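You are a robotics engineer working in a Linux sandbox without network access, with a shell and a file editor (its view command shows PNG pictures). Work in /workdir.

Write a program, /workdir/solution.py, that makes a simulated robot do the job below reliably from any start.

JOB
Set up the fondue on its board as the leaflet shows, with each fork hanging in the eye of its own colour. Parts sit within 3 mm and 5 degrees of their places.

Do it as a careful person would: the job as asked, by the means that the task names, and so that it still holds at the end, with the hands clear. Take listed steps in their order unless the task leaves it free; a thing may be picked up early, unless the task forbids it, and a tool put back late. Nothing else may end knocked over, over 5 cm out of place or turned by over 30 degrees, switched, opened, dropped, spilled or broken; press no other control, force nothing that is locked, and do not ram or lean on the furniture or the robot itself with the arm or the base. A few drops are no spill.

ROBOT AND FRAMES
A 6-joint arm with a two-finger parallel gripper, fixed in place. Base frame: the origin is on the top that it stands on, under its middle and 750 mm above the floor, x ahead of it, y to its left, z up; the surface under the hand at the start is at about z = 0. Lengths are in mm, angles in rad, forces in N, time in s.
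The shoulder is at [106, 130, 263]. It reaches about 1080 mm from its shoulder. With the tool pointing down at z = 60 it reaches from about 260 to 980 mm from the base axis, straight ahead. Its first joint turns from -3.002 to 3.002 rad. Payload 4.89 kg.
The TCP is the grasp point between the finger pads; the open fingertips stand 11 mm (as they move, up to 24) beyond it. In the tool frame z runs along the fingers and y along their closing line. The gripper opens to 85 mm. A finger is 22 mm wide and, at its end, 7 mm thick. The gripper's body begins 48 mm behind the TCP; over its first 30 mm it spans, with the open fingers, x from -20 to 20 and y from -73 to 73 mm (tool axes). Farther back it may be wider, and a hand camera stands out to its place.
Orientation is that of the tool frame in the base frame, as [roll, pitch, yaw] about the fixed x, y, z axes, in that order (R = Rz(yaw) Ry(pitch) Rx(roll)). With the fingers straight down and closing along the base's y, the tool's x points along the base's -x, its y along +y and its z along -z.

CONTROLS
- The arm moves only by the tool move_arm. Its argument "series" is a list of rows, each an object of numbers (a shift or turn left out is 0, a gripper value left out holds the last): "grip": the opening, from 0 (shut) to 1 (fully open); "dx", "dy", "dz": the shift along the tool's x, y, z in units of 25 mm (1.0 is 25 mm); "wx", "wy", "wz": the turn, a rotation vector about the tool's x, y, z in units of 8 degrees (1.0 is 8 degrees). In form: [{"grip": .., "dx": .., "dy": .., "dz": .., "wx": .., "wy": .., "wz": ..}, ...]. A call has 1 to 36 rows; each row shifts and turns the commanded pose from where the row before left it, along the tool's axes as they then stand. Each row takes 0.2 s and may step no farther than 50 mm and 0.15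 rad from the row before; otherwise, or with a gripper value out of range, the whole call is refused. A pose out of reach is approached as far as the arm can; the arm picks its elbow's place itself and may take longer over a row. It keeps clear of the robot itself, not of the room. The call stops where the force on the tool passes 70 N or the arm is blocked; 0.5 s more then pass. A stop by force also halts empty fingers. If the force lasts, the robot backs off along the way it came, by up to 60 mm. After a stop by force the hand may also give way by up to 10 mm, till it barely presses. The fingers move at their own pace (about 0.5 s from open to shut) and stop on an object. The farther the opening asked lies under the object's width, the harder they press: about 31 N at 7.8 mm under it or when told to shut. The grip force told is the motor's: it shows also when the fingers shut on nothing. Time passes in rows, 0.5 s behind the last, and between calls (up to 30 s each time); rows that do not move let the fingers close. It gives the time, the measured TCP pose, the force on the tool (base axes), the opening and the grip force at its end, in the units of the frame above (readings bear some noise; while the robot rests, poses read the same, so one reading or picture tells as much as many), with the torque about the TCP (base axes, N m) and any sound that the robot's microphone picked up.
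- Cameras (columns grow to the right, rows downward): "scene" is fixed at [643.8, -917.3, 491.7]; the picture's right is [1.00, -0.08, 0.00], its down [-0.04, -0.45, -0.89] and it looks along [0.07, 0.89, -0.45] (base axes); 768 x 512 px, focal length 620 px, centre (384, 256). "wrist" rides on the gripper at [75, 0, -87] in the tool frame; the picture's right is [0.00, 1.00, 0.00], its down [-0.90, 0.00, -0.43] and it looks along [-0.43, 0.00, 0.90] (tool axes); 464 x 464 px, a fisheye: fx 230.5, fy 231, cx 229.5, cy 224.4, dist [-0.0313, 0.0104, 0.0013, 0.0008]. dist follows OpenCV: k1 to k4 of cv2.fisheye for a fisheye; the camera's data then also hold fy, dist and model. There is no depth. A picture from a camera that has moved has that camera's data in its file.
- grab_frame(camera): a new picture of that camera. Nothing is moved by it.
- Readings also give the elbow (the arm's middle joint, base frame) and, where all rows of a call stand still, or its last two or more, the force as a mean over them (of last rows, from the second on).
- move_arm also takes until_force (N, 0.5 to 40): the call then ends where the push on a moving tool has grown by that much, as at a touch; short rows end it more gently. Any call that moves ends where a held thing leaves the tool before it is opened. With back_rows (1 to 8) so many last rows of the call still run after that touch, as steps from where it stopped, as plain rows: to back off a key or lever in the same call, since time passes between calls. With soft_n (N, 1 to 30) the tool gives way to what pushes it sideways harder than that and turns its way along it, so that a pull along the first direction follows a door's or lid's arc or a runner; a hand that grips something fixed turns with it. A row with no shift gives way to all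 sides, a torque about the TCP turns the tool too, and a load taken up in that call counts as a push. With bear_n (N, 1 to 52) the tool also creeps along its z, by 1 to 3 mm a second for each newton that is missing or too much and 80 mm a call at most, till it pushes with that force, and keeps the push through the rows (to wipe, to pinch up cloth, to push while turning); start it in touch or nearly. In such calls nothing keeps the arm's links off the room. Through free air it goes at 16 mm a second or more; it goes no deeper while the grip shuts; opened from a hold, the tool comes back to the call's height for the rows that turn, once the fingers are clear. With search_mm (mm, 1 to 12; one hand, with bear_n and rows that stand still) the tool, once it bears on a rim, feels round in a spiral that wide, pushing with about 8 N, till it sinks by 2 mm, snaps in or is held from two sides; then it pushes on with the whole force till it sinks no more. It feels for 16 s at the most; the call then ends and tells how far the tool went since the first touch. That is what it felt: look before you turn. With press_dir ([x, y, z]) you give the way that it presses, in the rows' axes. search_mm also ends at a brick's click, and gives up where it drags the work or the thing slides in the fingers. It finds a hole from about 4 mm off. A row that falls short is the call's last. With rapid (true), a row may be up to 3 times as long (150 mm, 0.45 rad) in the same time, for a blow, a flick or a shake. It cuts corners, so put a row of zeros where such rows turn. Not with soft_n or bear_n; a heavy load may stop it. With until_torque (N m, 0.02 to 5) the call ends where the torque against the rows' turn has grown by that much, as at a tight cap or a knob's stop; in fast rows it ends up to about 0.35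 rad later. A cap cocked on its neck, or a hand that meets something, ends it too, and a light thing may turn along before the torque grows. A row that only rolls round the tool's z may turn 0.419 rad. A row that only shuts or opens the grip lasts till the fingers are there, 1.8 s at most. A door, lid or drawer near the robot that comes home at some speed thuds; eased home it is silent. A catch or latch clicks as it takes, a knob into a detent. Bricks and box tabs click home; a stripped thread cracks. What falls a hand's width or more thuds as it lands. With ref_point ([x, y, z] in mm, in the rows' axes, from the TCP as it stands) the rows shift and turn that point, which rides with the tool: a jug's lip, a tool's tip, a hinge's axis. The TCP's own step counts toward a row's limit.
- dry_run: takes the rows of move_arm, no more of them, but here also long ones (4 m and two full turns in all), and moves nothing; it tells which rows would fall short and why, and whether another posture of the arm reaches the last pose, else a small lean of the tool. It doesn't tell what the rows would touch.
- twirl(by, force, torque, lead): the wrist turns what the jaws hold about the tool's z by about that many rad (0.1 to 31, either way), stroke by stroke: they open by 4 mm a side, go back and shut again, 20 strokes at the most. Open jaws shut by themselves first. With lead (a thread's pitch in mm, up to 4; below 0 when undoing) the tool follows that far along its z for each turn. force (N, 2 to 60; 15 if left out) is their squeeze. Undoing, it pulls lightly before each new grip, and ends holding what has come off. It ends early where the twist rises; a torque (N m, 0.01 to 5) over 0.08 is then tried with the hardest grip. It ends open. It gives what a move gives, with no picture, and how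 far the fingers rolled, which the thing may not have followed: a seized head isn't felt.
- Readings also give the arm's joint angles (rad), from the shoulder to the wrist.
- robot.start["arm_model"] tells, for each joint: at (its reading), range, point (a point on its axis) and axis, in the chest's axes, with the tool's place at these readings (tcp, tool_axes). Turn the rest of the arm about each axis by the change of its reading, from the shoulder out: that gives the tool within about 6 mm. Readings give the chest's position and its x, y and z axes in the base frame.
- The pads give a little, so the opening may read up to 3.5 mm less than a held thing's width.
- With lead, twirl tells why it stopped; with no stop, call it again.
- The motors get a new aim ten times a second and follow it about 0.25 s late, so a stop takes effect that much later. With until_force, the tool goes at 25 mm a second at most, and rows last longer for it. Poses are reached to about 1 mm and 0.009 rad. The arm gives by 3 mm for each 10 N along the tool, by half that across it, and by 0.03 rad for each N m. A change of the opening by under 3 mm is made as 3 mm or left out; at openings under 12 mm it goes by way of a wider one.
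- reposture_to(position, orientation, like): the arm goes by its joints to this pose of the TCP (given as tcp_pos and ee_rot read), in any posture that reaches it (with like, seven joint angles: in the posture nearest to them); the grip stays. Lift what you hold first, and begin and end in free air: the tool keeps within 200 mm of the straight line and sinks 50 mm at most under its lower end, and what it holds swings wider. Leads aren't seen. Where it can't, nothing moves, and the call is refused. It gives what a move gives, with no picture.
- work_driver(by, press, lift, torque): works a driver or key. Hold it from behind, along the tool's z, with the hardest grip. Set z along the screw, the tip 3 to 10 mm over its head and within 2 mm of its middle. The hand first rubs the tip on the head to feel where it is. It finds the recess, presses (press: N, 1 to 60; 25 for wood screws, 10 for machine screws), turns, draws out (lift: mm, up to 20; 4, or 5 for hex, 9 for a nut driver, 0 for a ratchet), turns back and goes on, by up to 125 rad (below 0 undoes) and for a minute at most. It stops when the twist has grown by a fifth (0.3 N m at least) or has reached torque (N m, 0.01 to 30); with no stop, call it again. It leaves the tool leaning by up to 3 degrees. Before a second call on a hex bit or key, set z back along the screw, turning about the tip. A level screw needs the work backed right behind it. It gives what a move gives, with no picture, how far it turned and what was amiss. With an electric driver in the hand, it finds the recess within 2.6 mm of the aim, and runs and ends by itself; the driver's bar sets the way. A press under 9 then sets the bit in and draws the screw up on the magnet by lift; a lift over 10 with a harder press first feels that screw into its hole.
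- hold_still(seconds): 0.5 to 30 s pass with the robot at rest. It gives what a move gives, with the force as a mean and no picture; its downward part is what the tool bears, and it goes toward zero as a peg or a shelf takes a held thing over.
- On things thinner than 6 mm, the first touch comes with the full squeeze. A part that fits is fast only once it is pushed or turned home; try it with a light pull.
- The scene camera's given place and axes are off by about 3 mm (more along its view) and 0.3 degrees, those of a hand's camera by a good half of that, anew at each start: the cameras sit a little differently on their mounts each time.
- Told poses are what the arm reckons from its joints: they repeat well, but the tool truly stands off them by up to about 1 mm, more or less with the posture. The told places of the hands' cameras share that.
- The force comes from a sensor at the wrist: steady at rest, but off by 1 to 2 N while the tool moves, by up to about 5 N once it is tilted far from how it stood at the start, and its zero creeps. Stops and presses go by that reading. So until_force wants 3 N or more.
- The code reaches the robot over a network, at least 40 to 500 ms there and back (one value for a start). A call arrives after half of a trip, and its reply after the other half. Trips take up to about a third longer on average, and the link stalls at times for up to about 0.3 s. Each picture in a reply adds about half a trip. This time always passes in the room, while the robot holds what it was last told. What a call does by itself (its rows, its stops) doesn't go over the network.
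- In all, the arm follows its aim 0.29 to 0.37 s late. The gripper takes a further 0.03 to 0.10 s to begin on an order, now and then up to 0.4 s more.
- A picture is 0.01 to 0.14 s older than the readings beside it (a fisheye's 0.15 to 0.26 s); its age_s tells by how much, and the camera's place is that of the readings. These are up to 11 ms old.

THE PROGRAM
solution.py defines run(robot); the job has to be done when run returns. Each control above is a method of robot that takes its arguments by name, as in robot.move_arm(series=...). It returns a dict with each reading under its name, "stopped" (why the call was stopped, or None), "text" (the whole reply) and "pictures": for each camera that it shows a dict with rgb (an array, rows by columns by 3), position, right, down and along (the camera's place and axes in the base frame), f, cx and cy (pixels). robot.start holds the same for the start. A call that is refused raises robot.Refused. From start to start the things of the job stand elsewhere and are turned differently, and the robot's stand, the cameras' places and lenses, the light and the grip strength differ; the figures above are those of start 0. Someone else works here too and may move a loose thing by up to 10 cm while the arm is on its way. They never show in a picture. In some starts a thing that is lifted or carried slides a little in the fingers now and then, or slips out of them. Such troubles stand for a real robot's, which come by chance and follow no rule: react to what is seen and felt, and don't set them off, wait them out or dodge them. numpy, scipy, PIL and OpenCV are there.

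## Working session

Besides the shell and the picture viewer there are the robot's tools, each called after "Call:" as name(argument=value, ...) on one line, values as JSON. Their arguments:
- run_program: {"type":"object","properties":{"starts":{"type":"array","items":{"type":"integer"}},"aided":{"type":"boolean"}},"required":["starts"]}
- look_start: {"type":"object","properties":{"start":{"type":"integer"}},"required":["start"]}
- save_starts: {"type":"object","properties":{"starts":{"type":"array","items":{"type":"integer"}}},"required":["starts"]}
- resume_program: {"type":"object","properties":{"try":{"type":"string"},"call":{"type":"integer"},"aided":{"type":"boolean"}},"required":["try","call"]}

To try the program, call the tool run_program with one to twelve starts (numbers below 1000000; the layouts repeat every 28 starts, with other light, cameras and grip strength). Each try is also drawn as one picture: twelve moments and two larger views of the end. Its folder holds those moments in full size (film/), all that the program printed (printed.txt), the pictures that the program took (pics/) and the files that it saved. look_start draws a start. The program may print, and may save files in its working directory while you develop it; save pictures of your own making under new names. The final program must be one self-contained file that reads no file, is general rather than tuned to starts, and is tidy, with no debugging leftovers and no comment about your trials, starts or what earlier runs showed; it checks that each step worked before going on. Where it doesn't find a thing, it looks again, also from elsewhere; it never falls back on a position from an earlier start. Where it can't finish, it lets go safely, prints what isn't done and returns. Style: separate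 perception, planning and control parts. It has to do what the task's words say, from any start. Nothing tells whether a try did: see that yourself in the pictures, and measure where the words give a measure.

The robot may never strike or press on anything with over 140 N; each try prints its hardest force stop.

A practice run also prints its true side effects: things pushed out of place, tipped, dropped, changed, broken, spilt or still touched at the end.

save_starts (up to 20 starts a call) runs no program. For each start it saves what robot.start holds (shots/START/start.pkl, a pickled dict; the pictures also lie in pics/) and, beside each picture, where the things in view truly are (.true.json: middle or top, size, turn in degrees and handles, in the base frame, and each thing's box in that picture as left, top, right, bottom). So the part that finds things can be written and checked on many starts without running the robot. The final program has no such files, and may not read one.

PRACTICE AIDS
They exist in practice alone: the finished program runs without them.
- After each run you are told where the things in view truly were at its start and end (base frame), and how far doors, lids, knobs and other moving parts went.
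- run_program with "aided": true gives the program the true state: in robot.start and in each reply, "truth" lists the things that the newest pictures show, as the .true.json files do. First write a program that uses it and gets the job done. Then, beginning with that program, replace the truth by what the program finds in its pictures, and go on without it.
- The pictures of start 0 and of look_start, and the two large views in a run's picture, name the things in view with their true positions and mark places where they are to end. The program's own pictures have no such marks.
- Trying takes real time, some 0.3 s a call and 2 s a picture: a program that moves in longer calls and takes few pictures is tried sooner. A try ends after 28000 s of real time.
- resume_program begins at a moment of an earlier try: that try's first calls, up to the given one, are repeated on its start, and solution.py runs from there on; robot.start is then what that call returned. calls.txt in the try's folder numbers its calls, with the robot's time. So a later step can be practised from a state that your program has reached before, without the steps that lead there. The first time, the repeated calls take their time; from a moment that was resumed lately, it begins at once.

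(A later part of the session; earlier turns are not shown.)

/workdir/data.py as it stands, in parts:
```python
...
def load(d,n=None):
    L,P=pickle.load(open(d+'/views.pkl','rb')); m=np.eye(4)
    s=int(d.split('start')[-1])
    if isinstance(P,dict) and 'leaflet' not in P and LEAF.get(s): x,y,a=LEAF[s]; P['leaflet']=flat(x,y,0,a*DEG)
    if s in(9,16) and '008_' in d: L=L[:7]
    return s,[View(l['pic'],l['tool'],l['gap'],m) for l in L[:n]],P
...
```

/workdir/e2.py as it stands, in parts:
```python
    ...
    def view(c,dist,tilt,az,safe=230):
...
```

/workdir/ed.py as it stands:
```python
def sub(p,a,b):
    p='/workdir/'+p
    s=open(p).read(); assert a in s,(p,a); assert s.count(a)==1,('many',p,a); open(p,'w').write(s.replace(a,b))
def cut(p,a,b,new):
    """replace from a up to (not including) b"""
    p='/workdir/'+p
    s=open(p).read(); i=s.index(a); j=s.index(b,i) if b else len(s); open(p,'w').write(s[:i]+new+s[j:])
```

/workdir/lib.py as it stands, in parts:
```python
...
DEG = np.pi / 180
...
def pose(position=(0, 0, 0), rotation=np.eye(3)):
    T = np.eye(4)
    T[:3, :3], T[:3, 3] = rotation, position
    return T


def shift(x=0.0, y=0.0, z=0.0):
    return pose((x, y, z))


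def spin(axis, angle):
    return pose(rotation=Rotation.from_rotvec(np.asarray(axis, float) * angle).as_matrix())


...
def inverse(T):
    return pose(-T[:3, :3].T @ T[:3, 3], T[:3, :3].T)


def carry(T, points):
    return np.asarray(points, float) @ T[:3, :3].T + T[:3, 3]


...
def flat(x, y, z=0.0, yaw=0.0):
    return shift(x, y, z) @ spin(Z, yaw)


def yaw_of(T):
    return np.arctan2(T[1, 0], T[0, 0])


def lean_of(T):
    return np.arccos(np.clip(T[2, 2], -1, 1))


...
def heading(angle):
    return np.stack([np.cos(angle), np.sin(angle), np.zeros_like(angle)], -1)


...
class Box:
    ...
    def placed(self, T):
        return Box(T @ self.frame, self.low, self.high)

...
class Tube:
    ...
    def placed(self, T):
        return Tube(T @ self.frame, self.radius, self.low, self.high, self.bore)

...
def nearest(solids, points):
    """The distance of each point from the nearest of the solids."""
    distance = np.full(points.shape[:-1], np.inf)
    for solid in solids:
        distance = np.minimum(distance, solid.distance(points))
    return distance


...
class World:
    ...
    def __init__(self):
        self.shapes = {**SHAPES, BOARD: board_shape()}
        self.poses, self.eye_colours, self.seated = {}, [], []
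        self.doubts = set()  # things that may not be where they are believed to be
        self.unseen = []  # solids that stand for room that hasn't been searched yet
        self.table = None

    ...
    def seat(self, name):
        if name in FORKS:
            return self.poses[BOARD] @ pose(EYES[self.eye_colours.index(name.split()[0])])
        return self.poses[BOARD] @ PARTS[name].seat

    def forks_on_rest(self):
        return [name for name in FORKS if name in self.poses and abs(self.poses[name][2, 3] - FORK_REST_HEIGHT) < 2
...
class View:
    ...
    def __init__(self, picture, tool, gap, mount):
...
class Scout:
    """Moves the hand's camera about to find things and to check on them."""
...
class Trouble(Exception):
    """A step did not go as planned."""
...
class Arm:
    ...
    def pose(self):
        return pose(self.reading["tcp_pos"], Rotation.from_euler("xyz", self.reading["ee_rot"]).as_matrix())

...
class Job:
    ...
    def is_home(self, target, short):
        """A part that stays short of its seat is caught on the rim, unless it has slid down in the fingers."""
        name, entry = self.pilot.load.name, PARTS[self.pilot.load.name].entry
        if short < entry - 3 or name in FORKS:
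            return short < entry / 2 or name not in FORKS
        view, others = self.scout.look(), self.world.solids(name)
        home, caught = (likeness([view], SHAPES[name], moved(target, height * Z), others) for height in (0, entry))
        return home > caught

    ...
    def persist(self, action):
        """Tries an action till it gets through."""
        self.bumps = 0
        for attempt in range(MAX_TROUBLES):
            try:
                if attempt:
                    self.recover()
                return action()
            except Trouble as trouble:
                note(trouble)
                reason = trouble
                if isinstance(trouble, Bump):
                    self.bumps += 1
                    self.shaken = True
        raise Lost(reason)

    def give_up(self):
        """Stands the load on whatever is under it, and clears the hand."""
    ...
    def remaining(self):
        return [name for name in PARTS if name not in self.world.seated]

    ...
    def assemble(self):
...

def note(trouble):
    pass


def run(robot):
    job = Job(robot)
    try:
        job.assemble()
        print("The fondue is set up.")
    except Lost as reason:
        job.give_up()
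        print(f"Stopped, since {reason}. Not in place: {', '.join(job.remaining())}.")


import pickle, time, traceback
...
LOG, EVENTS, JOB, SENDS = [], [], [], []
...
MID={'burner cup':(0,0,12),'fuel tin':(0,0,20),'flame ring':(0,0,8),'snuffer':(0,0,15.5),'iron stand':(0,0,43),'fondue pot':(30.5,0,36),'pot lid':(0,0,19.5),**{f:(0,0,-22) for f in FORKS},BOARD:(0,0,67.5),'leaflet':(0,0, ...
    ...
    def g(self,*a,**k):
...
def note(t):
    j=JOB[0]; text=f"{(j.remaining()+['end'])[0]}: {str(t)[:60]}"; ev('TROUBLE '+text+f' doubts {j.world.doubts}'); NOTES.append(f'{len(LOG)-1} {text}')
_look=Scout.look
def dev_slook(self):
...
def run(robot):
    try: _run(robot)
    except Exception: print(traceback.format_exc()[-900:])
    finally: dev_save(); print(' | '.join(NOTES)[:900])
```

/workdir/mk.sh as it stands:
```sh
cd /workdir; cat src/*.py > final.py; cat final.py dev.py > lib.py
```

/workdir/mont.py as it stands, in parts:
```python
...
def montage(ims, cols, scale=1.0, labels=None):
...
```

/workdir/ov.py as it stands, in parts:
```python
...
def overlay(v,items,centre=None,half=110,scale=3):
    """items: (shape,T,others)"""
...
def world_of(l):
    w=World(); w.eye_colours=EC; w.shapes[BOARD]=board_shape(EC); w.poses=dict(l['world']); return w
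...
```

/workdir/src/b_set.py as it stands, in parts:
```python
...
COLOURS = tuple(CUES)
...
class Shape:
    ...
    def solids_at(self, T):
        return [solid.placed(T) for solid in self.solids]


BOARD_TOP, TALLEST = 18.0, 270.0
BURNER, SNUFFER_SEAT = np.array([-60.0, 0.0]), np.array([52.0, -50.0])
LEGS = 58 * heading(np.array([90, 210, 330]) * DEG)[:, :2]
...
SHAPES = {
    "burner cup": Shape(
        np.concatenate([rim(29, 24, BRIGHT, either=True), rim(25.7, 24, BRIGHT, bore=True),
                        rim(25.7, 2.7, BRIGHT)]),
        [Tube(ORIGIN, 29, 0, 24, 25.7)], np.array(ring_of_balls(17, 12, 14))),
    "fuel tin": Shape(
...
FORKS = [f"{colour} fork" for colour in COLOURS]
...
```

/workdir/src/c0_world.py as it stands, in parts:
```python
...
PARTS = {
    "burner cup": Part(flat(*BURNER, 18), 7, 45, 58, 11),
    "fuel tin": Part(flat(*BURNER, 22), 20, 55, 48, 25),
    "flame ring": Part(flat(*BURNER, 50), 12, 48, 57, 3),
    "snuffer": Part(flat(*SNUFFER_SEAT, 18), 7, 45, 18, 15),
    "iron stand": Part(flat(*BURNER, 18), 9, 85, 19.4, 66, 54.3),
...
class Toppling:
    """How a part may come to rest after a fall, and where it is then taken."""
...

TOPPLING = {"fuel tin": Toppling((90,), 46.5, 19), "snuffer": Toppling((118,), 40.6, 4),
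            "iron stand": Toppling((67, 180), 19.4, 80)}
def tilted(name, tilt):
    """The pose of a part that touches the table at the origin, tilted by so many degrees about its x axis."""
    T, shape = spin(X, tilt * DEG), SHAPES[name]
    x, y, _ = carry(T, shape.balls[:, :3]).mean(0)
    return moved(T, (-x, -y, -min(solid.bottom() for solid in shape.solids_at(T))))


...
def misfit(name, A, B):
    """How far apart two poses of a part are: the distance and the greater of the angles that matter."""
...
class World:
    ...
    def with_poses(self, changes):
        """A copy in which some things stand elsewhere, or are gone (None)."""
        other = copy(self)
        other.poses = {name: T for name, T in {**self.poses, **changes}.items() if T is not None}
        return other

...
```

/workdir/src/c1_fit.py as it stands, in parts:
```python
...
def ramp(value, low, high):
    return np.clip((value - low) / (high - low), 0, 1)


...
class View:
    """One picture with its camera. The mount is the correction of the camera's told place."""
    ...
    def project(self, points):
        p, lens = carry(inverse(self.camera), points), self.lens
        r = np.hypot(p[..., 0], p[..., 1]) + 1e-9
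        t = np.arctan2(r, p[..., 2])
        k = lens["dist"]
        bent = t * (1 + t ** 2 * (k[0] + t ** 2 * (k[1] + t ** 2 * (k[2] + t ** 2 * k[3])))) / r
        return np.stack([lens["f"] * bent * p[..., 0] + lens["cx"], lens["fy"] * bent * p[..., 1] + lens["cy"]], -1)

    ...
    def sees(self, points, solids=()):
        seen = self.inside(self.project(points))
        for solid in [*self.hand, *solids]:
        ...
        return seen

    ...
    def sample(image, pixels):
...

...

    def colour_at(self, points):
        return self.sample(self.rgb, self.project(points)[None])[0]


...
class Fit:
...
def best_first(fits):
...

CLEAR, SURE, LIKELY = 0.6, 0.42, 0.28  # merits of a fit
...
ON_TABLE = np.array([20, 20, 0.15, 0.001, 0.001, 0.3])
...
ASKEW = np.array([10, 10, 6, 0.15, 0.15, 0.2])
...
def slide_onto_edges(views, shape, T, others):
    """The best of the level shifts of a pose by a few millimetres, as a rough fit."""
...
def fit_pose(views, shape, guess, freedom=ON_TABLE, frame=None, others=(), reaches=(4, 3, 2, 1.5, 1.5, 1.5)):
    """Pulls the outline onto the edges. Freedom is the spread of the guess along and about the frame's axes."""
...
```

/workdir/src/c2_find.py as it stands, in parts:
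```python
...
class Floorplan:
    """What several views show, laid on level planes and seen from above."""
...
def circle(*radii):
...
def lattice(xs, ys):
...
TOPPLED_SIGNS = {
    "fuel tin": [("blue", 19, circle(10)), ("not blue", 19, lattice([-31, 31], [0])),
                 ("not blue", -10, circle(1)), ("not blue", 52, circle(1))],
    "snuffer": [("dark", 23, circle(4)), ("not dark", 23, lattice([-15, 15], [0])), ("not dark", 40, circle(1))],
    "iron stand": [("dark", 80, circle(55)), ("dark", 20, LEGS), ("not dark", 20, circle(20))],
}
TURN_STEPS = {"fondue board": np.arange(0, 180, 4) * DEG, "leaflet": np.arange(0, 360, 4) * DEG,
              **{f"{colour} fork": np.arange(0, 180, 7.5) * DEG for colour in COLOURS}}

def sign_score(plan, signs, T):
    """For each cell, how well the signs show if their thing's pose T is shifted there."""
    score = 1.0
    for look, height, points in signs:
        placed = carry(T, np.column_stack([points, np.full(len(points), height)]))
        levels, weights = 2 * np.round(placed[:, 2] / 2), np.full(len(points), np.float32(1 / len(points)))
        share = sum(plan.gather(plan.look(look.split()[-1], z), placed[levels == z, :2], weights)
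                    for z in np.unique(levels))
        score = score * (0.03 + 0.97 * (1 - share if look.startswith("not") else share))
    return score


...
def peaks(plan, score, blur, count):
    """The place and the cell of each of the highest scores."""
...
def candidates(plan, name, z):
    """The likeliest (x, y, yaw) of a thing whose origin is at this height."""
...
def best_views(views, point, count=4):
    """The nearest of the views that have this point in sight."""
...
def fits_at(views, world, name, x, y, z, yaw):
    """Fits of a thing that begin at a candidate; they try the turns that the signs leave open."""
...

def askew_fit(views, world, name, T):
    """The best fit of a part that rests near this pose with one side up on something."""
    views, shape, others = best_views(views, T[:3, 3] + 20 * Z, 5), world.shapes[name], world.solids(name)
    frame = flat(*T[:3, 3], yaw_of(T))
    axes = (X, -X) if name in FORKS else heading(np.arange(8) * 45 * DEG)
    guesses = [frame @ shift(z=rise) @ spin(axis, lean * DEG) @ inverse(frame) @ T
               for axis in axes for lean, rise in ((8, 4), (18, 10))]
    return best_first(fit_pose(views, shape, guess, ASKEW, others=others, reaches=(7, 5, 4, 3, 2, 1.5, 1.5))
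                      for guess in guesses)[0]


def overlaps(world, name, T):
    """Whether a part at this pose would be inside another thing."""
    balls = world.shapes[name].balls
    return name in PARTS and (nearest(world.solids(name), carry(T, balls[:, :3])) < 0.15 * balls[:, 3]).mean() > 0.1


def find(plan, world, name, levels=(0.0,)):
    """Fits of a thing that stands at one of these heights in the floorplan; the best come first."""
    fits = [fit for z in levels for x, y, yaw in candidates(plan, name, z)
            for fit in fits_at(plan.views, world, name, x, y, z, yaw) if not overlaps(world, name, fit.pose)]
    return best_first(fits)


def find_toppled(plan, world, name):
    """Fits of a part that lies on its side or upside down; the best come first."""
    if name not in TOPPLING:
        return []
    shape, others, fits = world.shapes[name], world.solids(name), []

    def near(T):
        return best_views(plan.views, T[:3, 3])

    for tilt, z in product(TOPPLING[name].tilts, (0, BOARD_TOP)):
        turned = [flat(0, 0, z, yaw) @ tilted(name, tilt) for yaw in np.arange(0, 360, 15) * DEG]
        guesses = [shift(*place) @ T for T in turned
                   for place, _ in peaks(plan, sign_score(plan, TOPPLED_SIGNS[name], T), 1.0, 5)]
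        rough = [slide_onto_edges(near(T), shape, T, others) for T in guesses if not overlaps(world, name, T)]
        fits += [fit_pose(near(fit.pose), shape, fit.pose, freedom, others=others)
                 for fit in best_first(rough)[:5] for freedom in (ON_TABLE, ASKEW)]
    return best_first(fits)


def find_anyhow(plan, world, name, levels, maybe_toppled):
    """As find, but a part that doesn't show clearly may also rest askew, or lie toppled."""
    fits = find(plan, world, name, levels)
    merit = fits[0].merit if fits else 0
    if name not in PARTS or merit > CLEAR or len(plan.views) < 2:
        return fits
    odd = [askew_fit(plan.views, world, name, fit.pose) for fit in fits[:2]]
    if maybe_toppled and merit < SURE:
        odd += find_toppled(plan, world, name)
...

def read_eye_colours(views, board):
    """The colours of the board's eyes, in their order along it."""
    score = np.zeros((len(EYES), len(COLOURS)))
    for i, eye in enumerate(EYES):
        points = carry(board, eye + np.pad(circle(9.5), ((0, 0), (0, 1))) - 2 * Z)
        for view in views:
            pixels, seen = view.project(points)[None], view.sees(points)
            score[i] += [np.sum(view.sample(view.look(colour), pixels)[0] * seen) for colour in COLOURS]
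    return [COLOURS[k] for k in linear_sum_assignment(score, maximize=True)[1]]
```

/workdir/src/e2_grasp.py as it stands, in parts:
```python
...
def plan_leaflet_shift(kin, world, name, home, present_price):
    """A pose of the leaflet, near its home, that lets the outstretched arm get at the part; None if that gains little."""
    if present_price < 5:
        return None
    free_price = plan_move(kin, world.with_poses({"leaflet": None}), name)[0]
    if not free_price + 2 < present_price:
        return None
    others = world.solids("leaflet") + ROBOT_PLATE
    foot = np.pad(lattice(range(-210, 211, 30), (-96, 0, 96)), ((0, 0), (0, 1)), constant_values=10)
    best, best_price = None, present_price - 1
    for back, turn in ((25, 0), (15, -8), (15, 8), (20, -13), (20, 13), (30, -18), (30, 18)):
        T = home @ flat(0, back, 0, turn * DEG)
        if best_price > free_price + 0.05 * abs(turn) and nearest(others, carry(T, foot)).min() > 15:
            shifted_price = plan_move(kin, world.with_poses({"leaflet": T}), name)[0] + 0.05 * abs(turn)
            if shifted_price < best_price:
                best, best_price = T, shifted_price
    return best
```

```bash
cd /workdir; cat > e7.py <<'E'
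from ed import *
p='src/c2_find.py'
sub(p,'''TURN_STEPS = {''','''# Spots on the small parts themselves, which tell them from other round things, and one end from the other.
SKINS = {
    "burner cup": [("grey", 2.7, circle(8, 16))],
    "fuel tin": [("blue", 39.5, circle(6, 13)), ("not blue", 0.5, circle(6, 13)), ("blue", 14, circle(22.8))],
    "flame ring": [("yellow", 8, circle(27))],
    "snuffer": [("dark", 29.5, circle(4)), ("grey", 29.5, circle(4)), ("grey", 7.5, circle(16))],
}
TURN_STEPS = {''')
sub(p,'''def sign_score(plan, signs, T):''','''def at_height(points, z):
    return np.column_stack([points, np.full(len(points), z)])


def sign_score(plan, signs, T):''')
sub(p,'''carry(T, np.column_stack([points, np.full(len(points), height)]))''','''carry(T, at_height(points, height))''')
sub(p,'''eye + np.pad(circle(9.5), ((0, 0), (0, 1))) - 2 * Z''','''eye + at_height(circle(9.5), -2)''')
cut(p,'def askew_fit(','def read_eye_colours(','''def overlaps(world, name, T):
    """Whether a part at this pose would be inside the table or another thing."""
    if name not in PARTS:
        return False
    shape = world.shapes[name]
    inside = nearest(world.solids(name), carry(T, shape.balls[:, :3])) < 0.15 * shape.balls[:, 3]
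    return inside.mean() > 0.1 or shape.bottom(T) < -4


def skin_match(views, world, name, T):
    """One if the thing's surfaces look right at this pose; it is halved for each that doesn't."""
    solids, match = world.shapes[name].solids_at(T) + world.solids(name), 1.0
    for look, height, points in SKINS.get(name, []):
        spots = carry(T, at_height(points, height))
        seen = [value for view in views for value in view.look_at(look.split()[-1], spots)[view.sees(spots, solids)]]
        if len(seen) > 4:
            match *= 0.5 + 0.5 * ramp(1 - np.mean(seen) if look.startswith("not") else np.mean(seen), 0, 0.25)
    return match


def vetted(fits, views, world, name):
    """Those of the fits that there is room for, weighed by their looks; the best come first."""
    return best_first(
        Fit(fit.pose, fit.support * skin_match(best_views(views, fit.pose[:3, 3], 5), world, name, fit.pose), fit.points)
        for fit in fits if not overlaps(world, name, fit.pose))


def find(plan, world, name, levels=(0.0,)):
    """Fits of a thing that stands at one of these heights in the floorplan; the best come first."""
    fits = [fit for z in levels for x, y, yaw in candidates(plan, name, z)
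            for fit in fits_at(plan.views, world, name, x, y, z, yaw)]
    return vetted(fits, plan.views, world, name)


def find_askew(views, world, name, T):
    """Fits of a part that rests near this pose with one side up on something; the best come first."""
    views, shape, others = best_views(views, T[:3, 3] + 20 * Z, 5), world.shapes[name], world.solids(name)
    frame = flat(*T[:3, 3], yaw_of(T))
    axes = (X, -X) if name in FORKS else heading(np.arange(8) * 45 * DEG)
    guesses = [frame @ shift(z=rise) @ spin(axis, lean * DEG) @ inverse(frame) @ T
               for axis in axes for lean, rise in ((8, 4), (18, 10))]
    fits = [fit_pose(views, shape, guess, ASKEW, others=others, reaches=(7, 5, 4, 3, 2, 1.5, 1.5)) for guess in guesses]
    return vetted(fits, views, world, name)


def find_toppled(plan, world, name):
    """Fits of a part that lies on its side or upside down; the best come first."""
    if name not in TOPPLING:
        return []
    shape, others, fits = world.shapes[name], world.solids(name), []

    def near(T):
        return best_views(plan.views, T[:3, 3], 5)

    for tilt, z in product(TOPPLING[name].tilts, (0, BOARD_TOP)):
        turned = [flat(0, 0, z, yaw) @ tilted(name, tilt) for yaw in np.arange(0, 360, 15) * DEG]
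        guesses = [shift(*place) @ T for T in turned
                   for place, _ in peaks(plan, sign_score(plan, TOPPLED_SIGNS[name], T), 1.0, 5)]
        rough = [slide_onto_edges(near(T), shape, T, others) for T in guesses if not overlaps(world, name, T)]
        fits += [fit_pose(near(fit.pose), shape, fit.pose, freedom, others=others)
                 for fit in vetted(rough, plan.views, world, name)[:5] for freedom in (ON_TABLE, ASKEW)]
    return vetted(fits, plan.views, world, name)


def find_anyhow(plan, world, name, levels, maybe_toppled):
    """As find, but a part that doesn't show clearly may also rest askew, or lie toppled."""
    fits = find(plan, world, name, levels)
    merit = fits[0].merit if fits else 0
    if name not in PARTS or merit > CLEAR or len(plan.views) < 2:
        return fits
    odd = [askew for fit in fits[:2] for askew in find_askew(plan.views, world, name, fit.pose)]
    if maybe_toppled and merit < SURE:
        odd += find_toppled(plan, world, name)
    return best_first(fits + [fit for fit in odd if fit.merit > 1.25 * merit])


''')
sub(p,'''            pixels, seen = view.project(points)[None], view.sees(points)
            score[i] += [np.sum(view.sample(view.look(colour), pixels)[0] * seen) for colour in COLOURS]''','''            score[i] += [np.sum(view.look_at(colour, points) * view.sees(points)) for colour in COLOURS]''')
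p='src/c1_fit.py'
sub(p,'''    def colour_at(self, points):
        return self.sample(self.rgb, self.project(points)[None])[0]''','''    def look_at(self, name, points):
        return self.sample(self.look(name), self.project(points)[None])[0]''')
sub('src/b_set.py','''        return [solid.placed(T) for solid in self.solids]
''','''        return [solid.placed(T) for solid in self.solids]

    def bottom(self, T):
        return min(solid.bottom() for solid in self.solids_at(T))
''')
sub('src/c0_world.py','''-min(solid.bottom() for solid in shape.solids_at(T))''','''-shape.bottom(T)''')
sub('src/c0_world.py','''Toppling((90,), 46.5, 19)''','''Toppling((90, 180), 46.5, 19)''')
sub('src/e2_grasp.py','''np.pad(lattice(range(-210, 211, 30), (-96, 0, 96)), ((0, 0), (0, 1)), constant_values=10)''','''at_height(lattice(range(-210, 211, 30), (-96, 0, 96)), 10)''')
E
python e7.py; sh mk.sh; grep -n "colour_at" src/*.py
cat > t38.py <<'E'
from ov import *
import sys
ims=[];lab=[]
for d,n,a in (('021_start92','fuel tin',29),('021_start92','snuffer',33),('021_start92','fuel tin',39),('021_start92','fuel tin',51),('021_start92','fuel tin',58),('020_start89','fuel tin',17),('020_start89','snuffer',24),('018_start74','iron stand',33)):
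    L,_=pickle.load(open(f'runs/{d}/views.pkl','rb'))
    V=[View(l['pic'],l['tool'],l['gap'],L[-1]['mount'].copy()) for l in L[a:a+5]]
    w=world_of(L[a]); t=[t for t in L[a]['truth'] if t['name']==n][0]; p=np.array(t['centre'])*(1,1,0)+(20,10,0)
    w=w.with_poses({k:None for k in (['snuffer'] if a==39 else [])})
    for k in ((2,) if a in (29,33) and '021' in d else (2,5)):
      for top in ((False,True) if k==2 and a in (29,33) else (k==5,)):
        plan=Floorplan(V[:k],p-170,p+170,170/110); t0=time.time()
        F=find_anyhow(plan,w,n,(0,18),top); f=F[0]
        riv=[g for g in F if misfit(n,g.pose,f.pose)[1]>0.5 or misfit(n,g.pose,f.pose)[0]>10]
        print(d,n,a,k,top,f'{f.merit:.2f}/{f.points} tilt {lean_of(f.pose)/DEG:.0f} ({t["tilt"]})',(carry(f.pose,MID[n])-t['centre']).round(1),f'rival {riv[0].merit:.2f} {lean_of(riv[0].pose)/DEG:.0f} {misfit(n,riv[0].pose,f.pose)[1]/DEG:.0f}' if riv else '',f'{time.time()-t0:.0f}s')
    ims.append(overlay(V[0],[(SHAPES[n],f.pose,[])],centre=t['centre'],half=80 if 'stand' in n else 40,scale=2.2 if 'stand' in n else 4.4)); lab.append(n)
cv2.imwrite('v/a.png',montage(ims,4,1.0,lab))
E
python t38.py
```

```text
021_start92 fuel tin 29 2 False 0.26/229 tilt 8 (90) [-1.3  0.7 -2.8] rival 0.11 0 8 3s
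021_start92 fuel tin 29 2 True 0.72/100 tilt 91 (90) [-0.7  0.1  0.6] rival 0.59 91 178 10s
021_start92 snuffer 33 2 False 0.47/47 tilt 3 (118) [ 79.9 139.3  21.1] rival 0.18 0 3 2s
021_start92 snuffer 33 2 True 0.56/33 tilt 122 (118) [ 81.9 140.9  16.4] rival 0.55 117 100 5s
021_start92 fuel tin 39 2 False 0.38/80 tilt 14 (90) [ 0.2  0.4 -1.2] rival 0.11 0 14 1s
021_start92 fuel tin 39 5 True 0.39/84 tilt 89 (90) [10.2 -4.6  0.1] rival 0.38 89 4 13s
021_start92 fuel tin 51 2 False 0.24/233 tilt 0 (90) [ 0.3 -1.9 -4. ] rival 0.14 0 0 3s
021_start92 fuel tin 51 5 True 0.59/410 tilt 90 (90) [-0.8  1.1 -0.5] rival 0.24 7 84 34s
021_start92 fuel tin 58 2 False 0.13/232 tilt 2 (180) [-1.2  2.1 -1.5] rival 0.09 0 2 2s
021_start92 fuel tin 58 5 True 0.13/580 tilt 2 (180) [-1.1  1.6 -2.3] rival 0.11 180 178 33s
020_start89 fuel tin 17 2 False 0.20/232 tilt 0 (90) [-4.6  0.6 -4. ] rival 0.18 0 0 3s
020_start89 fuel tin 17 5 True 0.69/339 tilt 90 (90) [ 0.6 -0.3 -0.3] rival 0.21 0 90 34s
020_start89 snuffer 24 2 False 0.24/221 tilt 0 (118) [-7.  10.2  1.5] rival 0.22 0 0 3s
020_start89 snuffer 24 5 True 0.74/389 tilt 118 (118) [ 0.4 -0.6 -1.4] rival 0.38 116 25 13s
018_start74 iron stand 33 2 False 0.12/411 tilt 0 (67) [-30.   20.1  -4. ] rival 0.11 0 22 7s
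018_start74 iron stand 33 2 True 0.68/374 tilt 67 (67) [ 0.8  0.1 -2.1] rival 0.23 66 3 15s
018_start74 iron stand 33 5 True 0.73/968 tilt 67 (67) [ 0.5  0.3 -1.4] rival 0.21 65 4 29s
```

View /workdir/v/a.png

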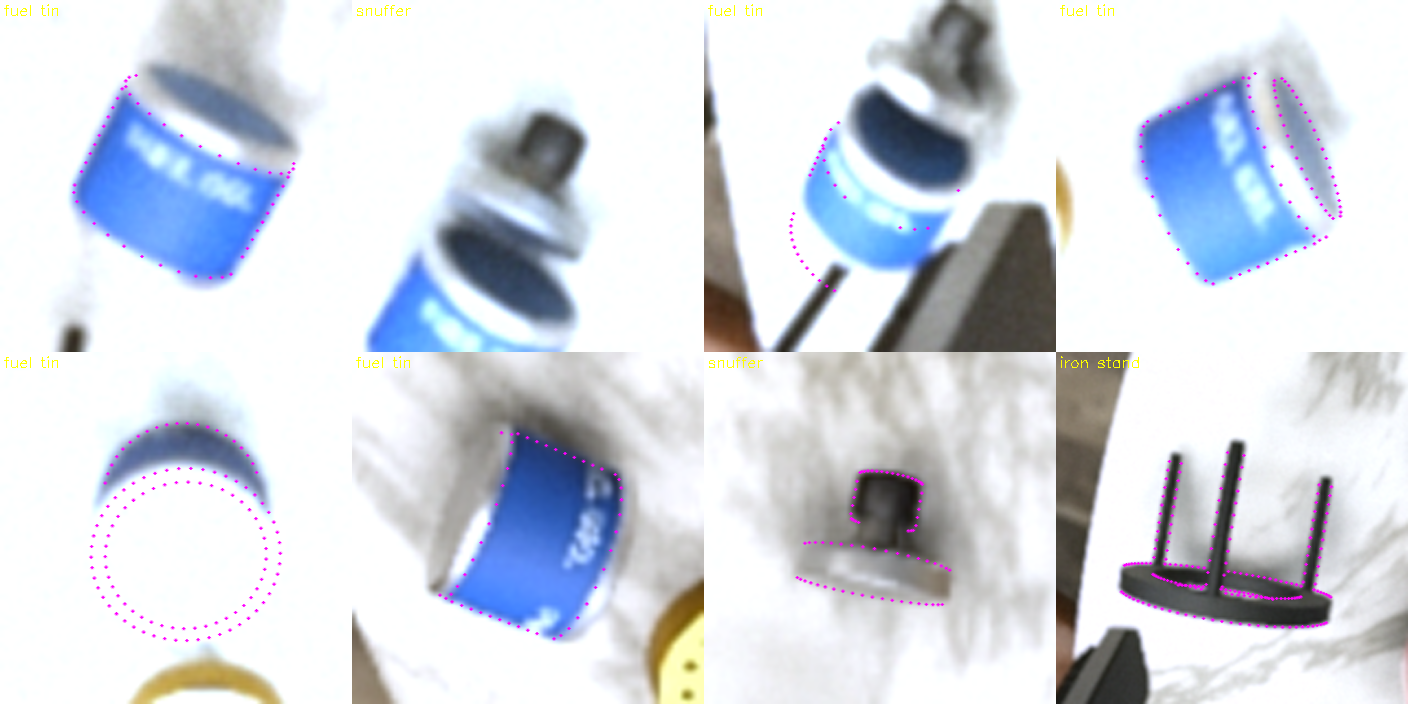

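```bash
cd /workdir; cat > e7.py <<'E'
from ed import *
p='src/c2_find.py'
sub(p,'''            match *= 0.5 + 0.5 * ramp(1 - np.mean(seen) if look.startswith("not") else np.mean(seen), 0, 0.25)
''','''            shown = ramp(np.mean(seen), 0.03, 0.25)
            match *= 1 - 0.5 * (shown if look.startswith("not") else 1 - shown)
''')
cut(p,'def vetted(','def find(plan','''def vetted(fits, views, world, name):
    """Those of the fits that there is room for, weighed by their looks and by how much of them is seen."""
    def weight(fit):
        return ramp(fit.points, 0, 120) * skin_match(best_views(views, fit.pose[:3, 3], 5), world, name, fit.pose)

    return best_first(Fit(fit.pose, fit.support * weight(fit), fit.points)
                      for fit in fits if not overlaps(world, name, fit.pose))


''')
sub('src/c0_world.py','''Toppling((90, 180), 46.5, 19)''','''Toppling((90,), 46.5, 19)''')
E
python e7.py; sh mk.sh; python t38.py
```

```text
021_start92 fuel tin 29 2 False 0.26/229 tilt 8 (90) [-1.3  0.7 -2.8] rival 0.11 0 8 3s
021_start92 fuel tin 29 2 True 0.59/172 tilt 91 (90) [-1.7  0.6  1.2] rival 0.30 92 177 7s
021_start92 snuffer 33 2 False 0.32/204 tilt 19 (118) [13.1 -4.3 23.5] rival 0.29 17 34 3s
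021_start92 snuffer 33 2 True 0.55/156 tilt 117 (118) [-1.   0.9 -2.3] rival 0.34 117 120 6s
021_start92 fuel tin 39 2 False 0.26/114 tilt 0 (90) [ 0.3 -1.1 -4. ] rival 0.11 0 0 1s
021_start92 fuel tin 39 5 True 0.38/197 tilt 14 (90) [-5.   3.9  4.7] rival 0.31 14 4 8s
021_start92 fuel tin 51 2 False 0.24/233 tilt 0 (90) [ 0.3 -1.9 -4. ] rival 0.14 0 0 3s
021_start92 fuel tin 51 5 True 0.59/410 tilt 90 (90) [-0.8  1.1 -0.5] rival 0.24 7 84 20s
021_start92 fuel tin 58 2 False 0.13/232 tilt 2 (180) [-1.2  2.1 -1.5] rival 0.09 0 2 2s
021_start92 fuel tin 58 5 True 0.05/331 tilt 0 (180) [132.7 154.   18. ] rival 0.02 0 0 17s
020_start89 fuel tin 17 2 False 0.20/232 tilt 0 (90) [-4.6  0.6 -4. ] rival 0.18 0 0 3s
020_start89 fuel tin 17 5 True 0.69/339 tilt 90 (90) [ 0.6 -0.3 -0.3] rival 0.21 0 90 20s
020_start89 snuffer 24 2 False 0.24/221 tilt 0 (118) [-7.  10.2  1.5] rival 0.22 0 0 3s
020_start89 snuffer 24 5 True 0.74/389 tilt 118 (118) [ 0.4 -0.6 -1.4] rival 0.38 116 25 13s
018_start74 iron stand 33 2 False 0.12/411 tilt 0 (67) [-30.   20.1  -4. ] rival 0.11 0 22 7s
018_start74 iron stand 33 2 True 0.68/374 tilt 67 (67) [ 0.8  0.1 -2.1] rival 0.23 66 3 15s
018_start74 iron stand 33 5 True 0.73/968 tilt 67 (67) [ 0.5  0.3 -1.4] rival 0.21 65 4 29s
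```

```bash
cd /workdir; cat > e7.py <<'E'
from ed import *
p='src/g_job.py'
sub(p,'''        if short < entry - 3 or name in FORKS:
            return short < entry / 2 or name not in FORKS
''','''        if name in FORKS:
            return short < entry / 2
        if short < entry - 3:
            return True
''')
sub(p,'''                note(trouble)
''','')
s=open(p).read(); s=s[:s.index('def note(trouble)')]+'''def run(robot):
    job = Job(robot)
    try:
        job.assemble()
    except Exception as reason:
        job.give_up()
        print(f"Stopped: {reason}. Not done: {', '.join(job.remaining()) or 'the last check'}.")
    else:
        print("The fondue is set up.")
'''
open(p,'w').write(s)
sub('dev.py','''_look=Scout.look''','''def _tinit(self,*a): Exception.__init__(self,*a); JOB and note(self)
Trouble.__init__=_tinit
_give=Job.give_up
def dev_give(self): print(traceback.format_exc()[-700:]); _give(self)
Job.give_up=dev_give
_look=Scout.look''')
E
python e7.py; sh mk.sh; cat > lint.py <<'E'
import ast,re,sys,collections
s=open('final.py').read(); t=ast.parse(s)
words=collections.Counter(re.findall(r'[A-Za-z_][A-Za-z_0-9]*',re.sub(r'""".*?"""|#.*?$','',s,flags=re.S|re.M)))
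for n in ast.walk(t):
    names=[]
    if isinstance(n,(ast.FunctionDef,ast.ClassDef)): names=[n.name]
    elif isinstance(n,ast.Name) and isinstance(n.ctx,ast.Store): names=[n.id]
    elif isinstance(n,ast.Attribute) and isinstance(n.ctx,ast.Store): names=[n.attr]
    elif isinstance(n,ast.alias): names=[n.asname or n.name]
    elif isinstance(n,ast.arg): names=[n.arg]
    for k in names:
        if words[k]<2 and not k.startswith('__'): print('unused',k,getattr(n,'lineno',''))
for f in ast.walk(t):
    if isinstance(f,ast.FunctionDef):
        st={n.id for n in ast.walk(f) if isinstance(n,ast.Name) and isinstance(n.ctx,ast.Store)}|{a.arg for a in f.args.args}
        ld={n.id for n in ast.walk(f) if isinstance(n,ast.Name) and isinstance(n.ctx,ast.Load)}
        for k in st-ld-{'_','self'}: print('unused local',f.name,k)
for i,l in enumerate(s.split('\n'),1):
    if len(l)>120: print('long',i,l.strip()[:150])
E
python lint.py; cp lib.py solution.py; cat src/d_kin.py
```

```text
unused run 2202
long 321 np.concatenate([rim(8.7, 30, DARK, count=38, contour=True), rim(8.7, 18, DARK, under=True, count=38, contour=True),
long 776 yield view, pixels, cv2.resize(weight.astype(np.float32), self.size) * view.sample(view.look("free"), pixels)
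long 821 return [(colour, 0, lattice(range(-58, -5, 8), [-2, 2])), ("not " + colour, 0, lattice(range(-58, -5, 16), [-14, 14])),
long 1389 """A pose of the leaflet, near its home, that lets the outstretched arm get at the part; None if that gains little."""


# ======================================================================================
# Planning: kinematics and clearance
# ======================================================================================

class Kinematics:
    """Closed-form kinematics of the arm, for many postures at once."""

    def __init__(self, start):
        model = start["arm_model"]
        at, points = np.array(model["at"]), np.array(model["point"])
        side, reach = heading(at[0] + np.pi / 2), np.array(model["axis"][5])

        def in_plane(v):
            return np.linalg.norm(v - side * (v @ side))

        self.base = points[0] + start["chest position"]
        self.upper = in_plane(points[3] - points[1])
        self.fore = in_plane(points[4] - points[3])
        self.offset = (points[5] - points[0]) @ side
        self.link = abs((points[6] - points[5]) @ reach)
        self.tool = (model["tcp"] - points[5]) @ model["axis"][6]
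        self.limits = np.delete(np.array(model["range"]), 2, axis=0)

    def links(self, q):
        """For postures (n, 6): the sideways axis, elbow, three wrist points and tool poses."""
        q = np.atleast_2d(q)
        out, side = heading(q[:, 0]), heading(q[:, 0] + np.pi / 2)

        def raised(angle):
            return np.sin(angle)[:, None] * out + np.cos(angle)[:, None] * Z

        pitch = q[:, 1] + q[:, 2] - q[:, 3]
        link = raised(pitch + np.pi / 2)
        elbow = self.base + self.upper * raised(q[:, 1])
        first = elbow + self.fore * raised(q[:, 1] + q[:, 2])
        second = first + self.offset * side
        third = second + self.link * link
        z = np.cos(q[:, 4:5]) * side - np.sin(q[:, 4:5]) * raised(pitch)
        x = -np.cos(q[:, 5:6]) * link - np.sin(q[:, 5:6]) * np.cross(z, link)
        T = np.tile(np.eye(4), (len(q), 1, 1))
        T[:, :3] = np.stack([x, np.cross(z, x), z, third + self.tool * z], -1)
        return side, elbow, first, second, third, T

    def forward(self, q):
        return self.links(q)[-1]

    def solve(self, T):
        """Postures for poses (n, 4, 4), with the elbow up and the wrist bent as at the start; NaN where none is."""
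        T = np.asarray(T).reshape(-1, 4, 4)
        x, z = T[:, :3, 0], T[:, :3, 2]
        centre = T[:, :3, 3] - self.tool * z - self.base
        with np.errstate(invalid="ignore", divide="ignore"):
            q1 = np.arctan2(centre[:, 1], centre[:, 0]) - np.arcsin(self.offset / np.hypot(*centre[:, :2].T))
            out, side = heading(q1), heading(q1 + np.pi / 2)
            q5 = np.arccos(np.sum(side * z, 1))
            pitch = np.arctan2(-np.sum(z * out, 1), -z[:, 2])
            link = np.cos(pitch)[:, None] * out - np.sin(pitch)[:, None] * Z
            first = centre - self.link * link
            a, b = np.sum(first * out, 1), first[:, 2]
            q3 = np.arccos((a * a + b * b - self.upper ** 2 - self.fore ** 2) / (2 * self.upper * self.fore))
        q2 = np.arctan2(a, b) - np.arctan2(self.fore * np.sin(q3), self.upper + self.fore * np.cos(q3))
        q6 = np.arctan2(-np.sum(x * np.cross(z, link), 1), -np.sum(x * link, 1))
        middle = self.limits.mean(1)
        return middle + wrap(np.stack([q1, q2, q3, q2 + q3 - pitch, q5, q6], 1) - middle)

    def slack(self, q):
        """The angle left to the nearest joint limit or stretched-out posture."""
        room = np.minimum(q - self.limits[:, 0], self.limits[:, 1] - q)
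        room[..., 2] = np.minimum(room[..., 2], q[..., 2] - 0.10)
        return np.nan_to_num(np.minimum(room.min(-1), np.abs(q[..., 4]) - 0.25), nan=-1.0)


def finger_balls(gap):
    """Balls (x, y, z, radius) in the tool frame that cover the finger pads."""
    tip = fingertip(gap)
    return np.array([(x, s * (gap / 2 + 4), tip - back, 5) for s in (-1, 1) for x in (-6.5, 6.5)
                     for back in (5, 15, 26)])


def hand_balls(gap):
    """Balls that cover the finger links, the gripper's body and its camera."""
    tip = fingertip(gap)
    balls = [(0, 0, z, 40) for z in (-105, -130, -155)] + [(81, 0, -98, 22), (54, 0, -114, 18), (-30, 0, -105, 22)]
    for s in (-1, 1):
        balls += [(x, s * (gap / 2 + 8), tip - 36, 9) for x in (-6, 6)]
        balls += [(0, s * (gap / 2 + 10), tip - 53, 18), (0, s * (36 + gap / 4), -62, 19), (0, s * 18, -70, 24),
                  (0, s * (42 + gap / 5), -86, 14)]
    return np.array(balls, float)


ROBOT_PLATE = [Box(ORIGIN, (-125, -218, 55), (152, 115, 104)), Tube(ORIGIN, 105, 0, 60)]
ROBOT_COLUMNS = [Tube(shift(60), 76, 100, 200), Tube(shift(60), 62, 200, 330), Tube(shift(-85, -175), 50, 100, 1200)]


def segment_distance(points, a, b):
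    """Distances of points (n, m, 3) from the segments a to b (n, 3)."""
    ab = (b - a)[:, None]
    p = points - a[:, None]
    t = np.clip(np.sum(p * ab, -1) / np.sum(ab * ab, -1), 0, 1)
    return np.linalg.norm(p - t[..., None] * ab, axis=-1)


class Clearance:
    """How far the arm, the hand and a load stay beyond their safe distances from everything."""
    ARM_MARGINS = np.array([24, 26, 13])  # upper arm, forearm, wrist
    HAND_MARGIN, LOAD_MARGIN, PLATE_MARGIN, SELF_MARGIN = 5, 12, 14, 30

    def __init__(self, kinematics, solids, grasping=False):
        """For grasping, the pads may come down to the table and close to other things."""
        self.kin, self.solids, self.grasping = kinematics, list(solids), grasping

    def arm_balls(self, q):
        """Centres and radii of balls that cover the upper arm, the forearm and the wrist, and which link each is on."""
        side, elbow, first, second, third, T = self.kin.links(q)
        base, link, z = self.kin.base, unit(third - second), T[:, :3, 2]
        balls = [(base + (elbow - base) * t + 138 * side, 52, 0) for t in np.arange(0.3, 1, 0.1)]
        balls += [(elbow + side * d, 58, 0) for d in (0, 45, 90, 135, 160)]
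        balls += [(elbow + (first - elbow) * t + 7 * side, 42, 1) for t in np.arange(0.13, 0.98, 0.07)]
        balls += [(first + side * d, 42, 2) for d in (-13, 15, 43, 71, 100)]
        balls += [(second + link * d, 42, 2) for d in (-20, 8, 36, 64)]
        balls += [(third + z * d, 42, 2) for d in (-20, 6, 32, 58)]
        centres, radii, links = zip(*balls)
        return np.stack(centres, 1), np.array(radii, float), np.array(links), (side, elbow, first, T)

    def __call__(self, q, gap, load=None):
        """The least spare distance for each of the postures q; below zero is too close."""
        arm, arm_radii, links, (side, elbow, first, T) = self.arm_balls(q)
        groups = [(hand_balls(gap), self.HAND_MARGIN), (finger_balls(gap), 1 if self.grasping else 10)]
        if load is not None:
            groups.append((load, self.LOAD_MARGIN))
        local = np.vstack([balls for balls, _ in groups])
        riding = np.einsum("nij,mj->nmi", T[:, :3, :3], local[:, :3]) + T[:, None, :3, 3]
        centres, radii = np.concatenate([arm, riding], 1), np.r_[arm_radii, local[:, 3]]
        margins = np.concatenate([self.ARM_MARGINS[links]] + [np.full(len(g), m) for g, m in groups])
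        links = np.r_[links, np.full(len(local), 3)]
        is_pad = margins == 1

        things = np.where(is_pad, centres[..., 2] + 40, centres[..., 2])
        low = centres[..., 2] - radii < 340
        things[low] = np.minimum(things[low], nearest(self.solids, centres[low]))
        spare = (things - radii - margins) * np.where(is_pad, 5, 1)

        base = np.broadcast_to(self.kin.base, side.shape)
        plate = nearest(ROBOT_PLATE, centres) - self.PLATE_MARGIN
        column = np.minimum(nearest(ROBOT_COLUMNS, centres), segment_distance(centres, base, base + 140 * side) - 62)
        upper = segment_distance(centres, base + 138 * side, elbow + 138 * side) - 52
        fore = segment_distance(centres, elbow + 7 * side, first + 7 * side) - 42
        itself = np.min([np.where(links > k, distance, np.inf) for k, distance in enumerate((column, upper, fore))], 0)
        itself -= np.where(margins == self.LOAD_MARGIN, self.LOAD_MARGIN, self.SELF_MARGIN)
        return np.minimum(spare, np.minimum(plate, itself) - radii).min(1)
```

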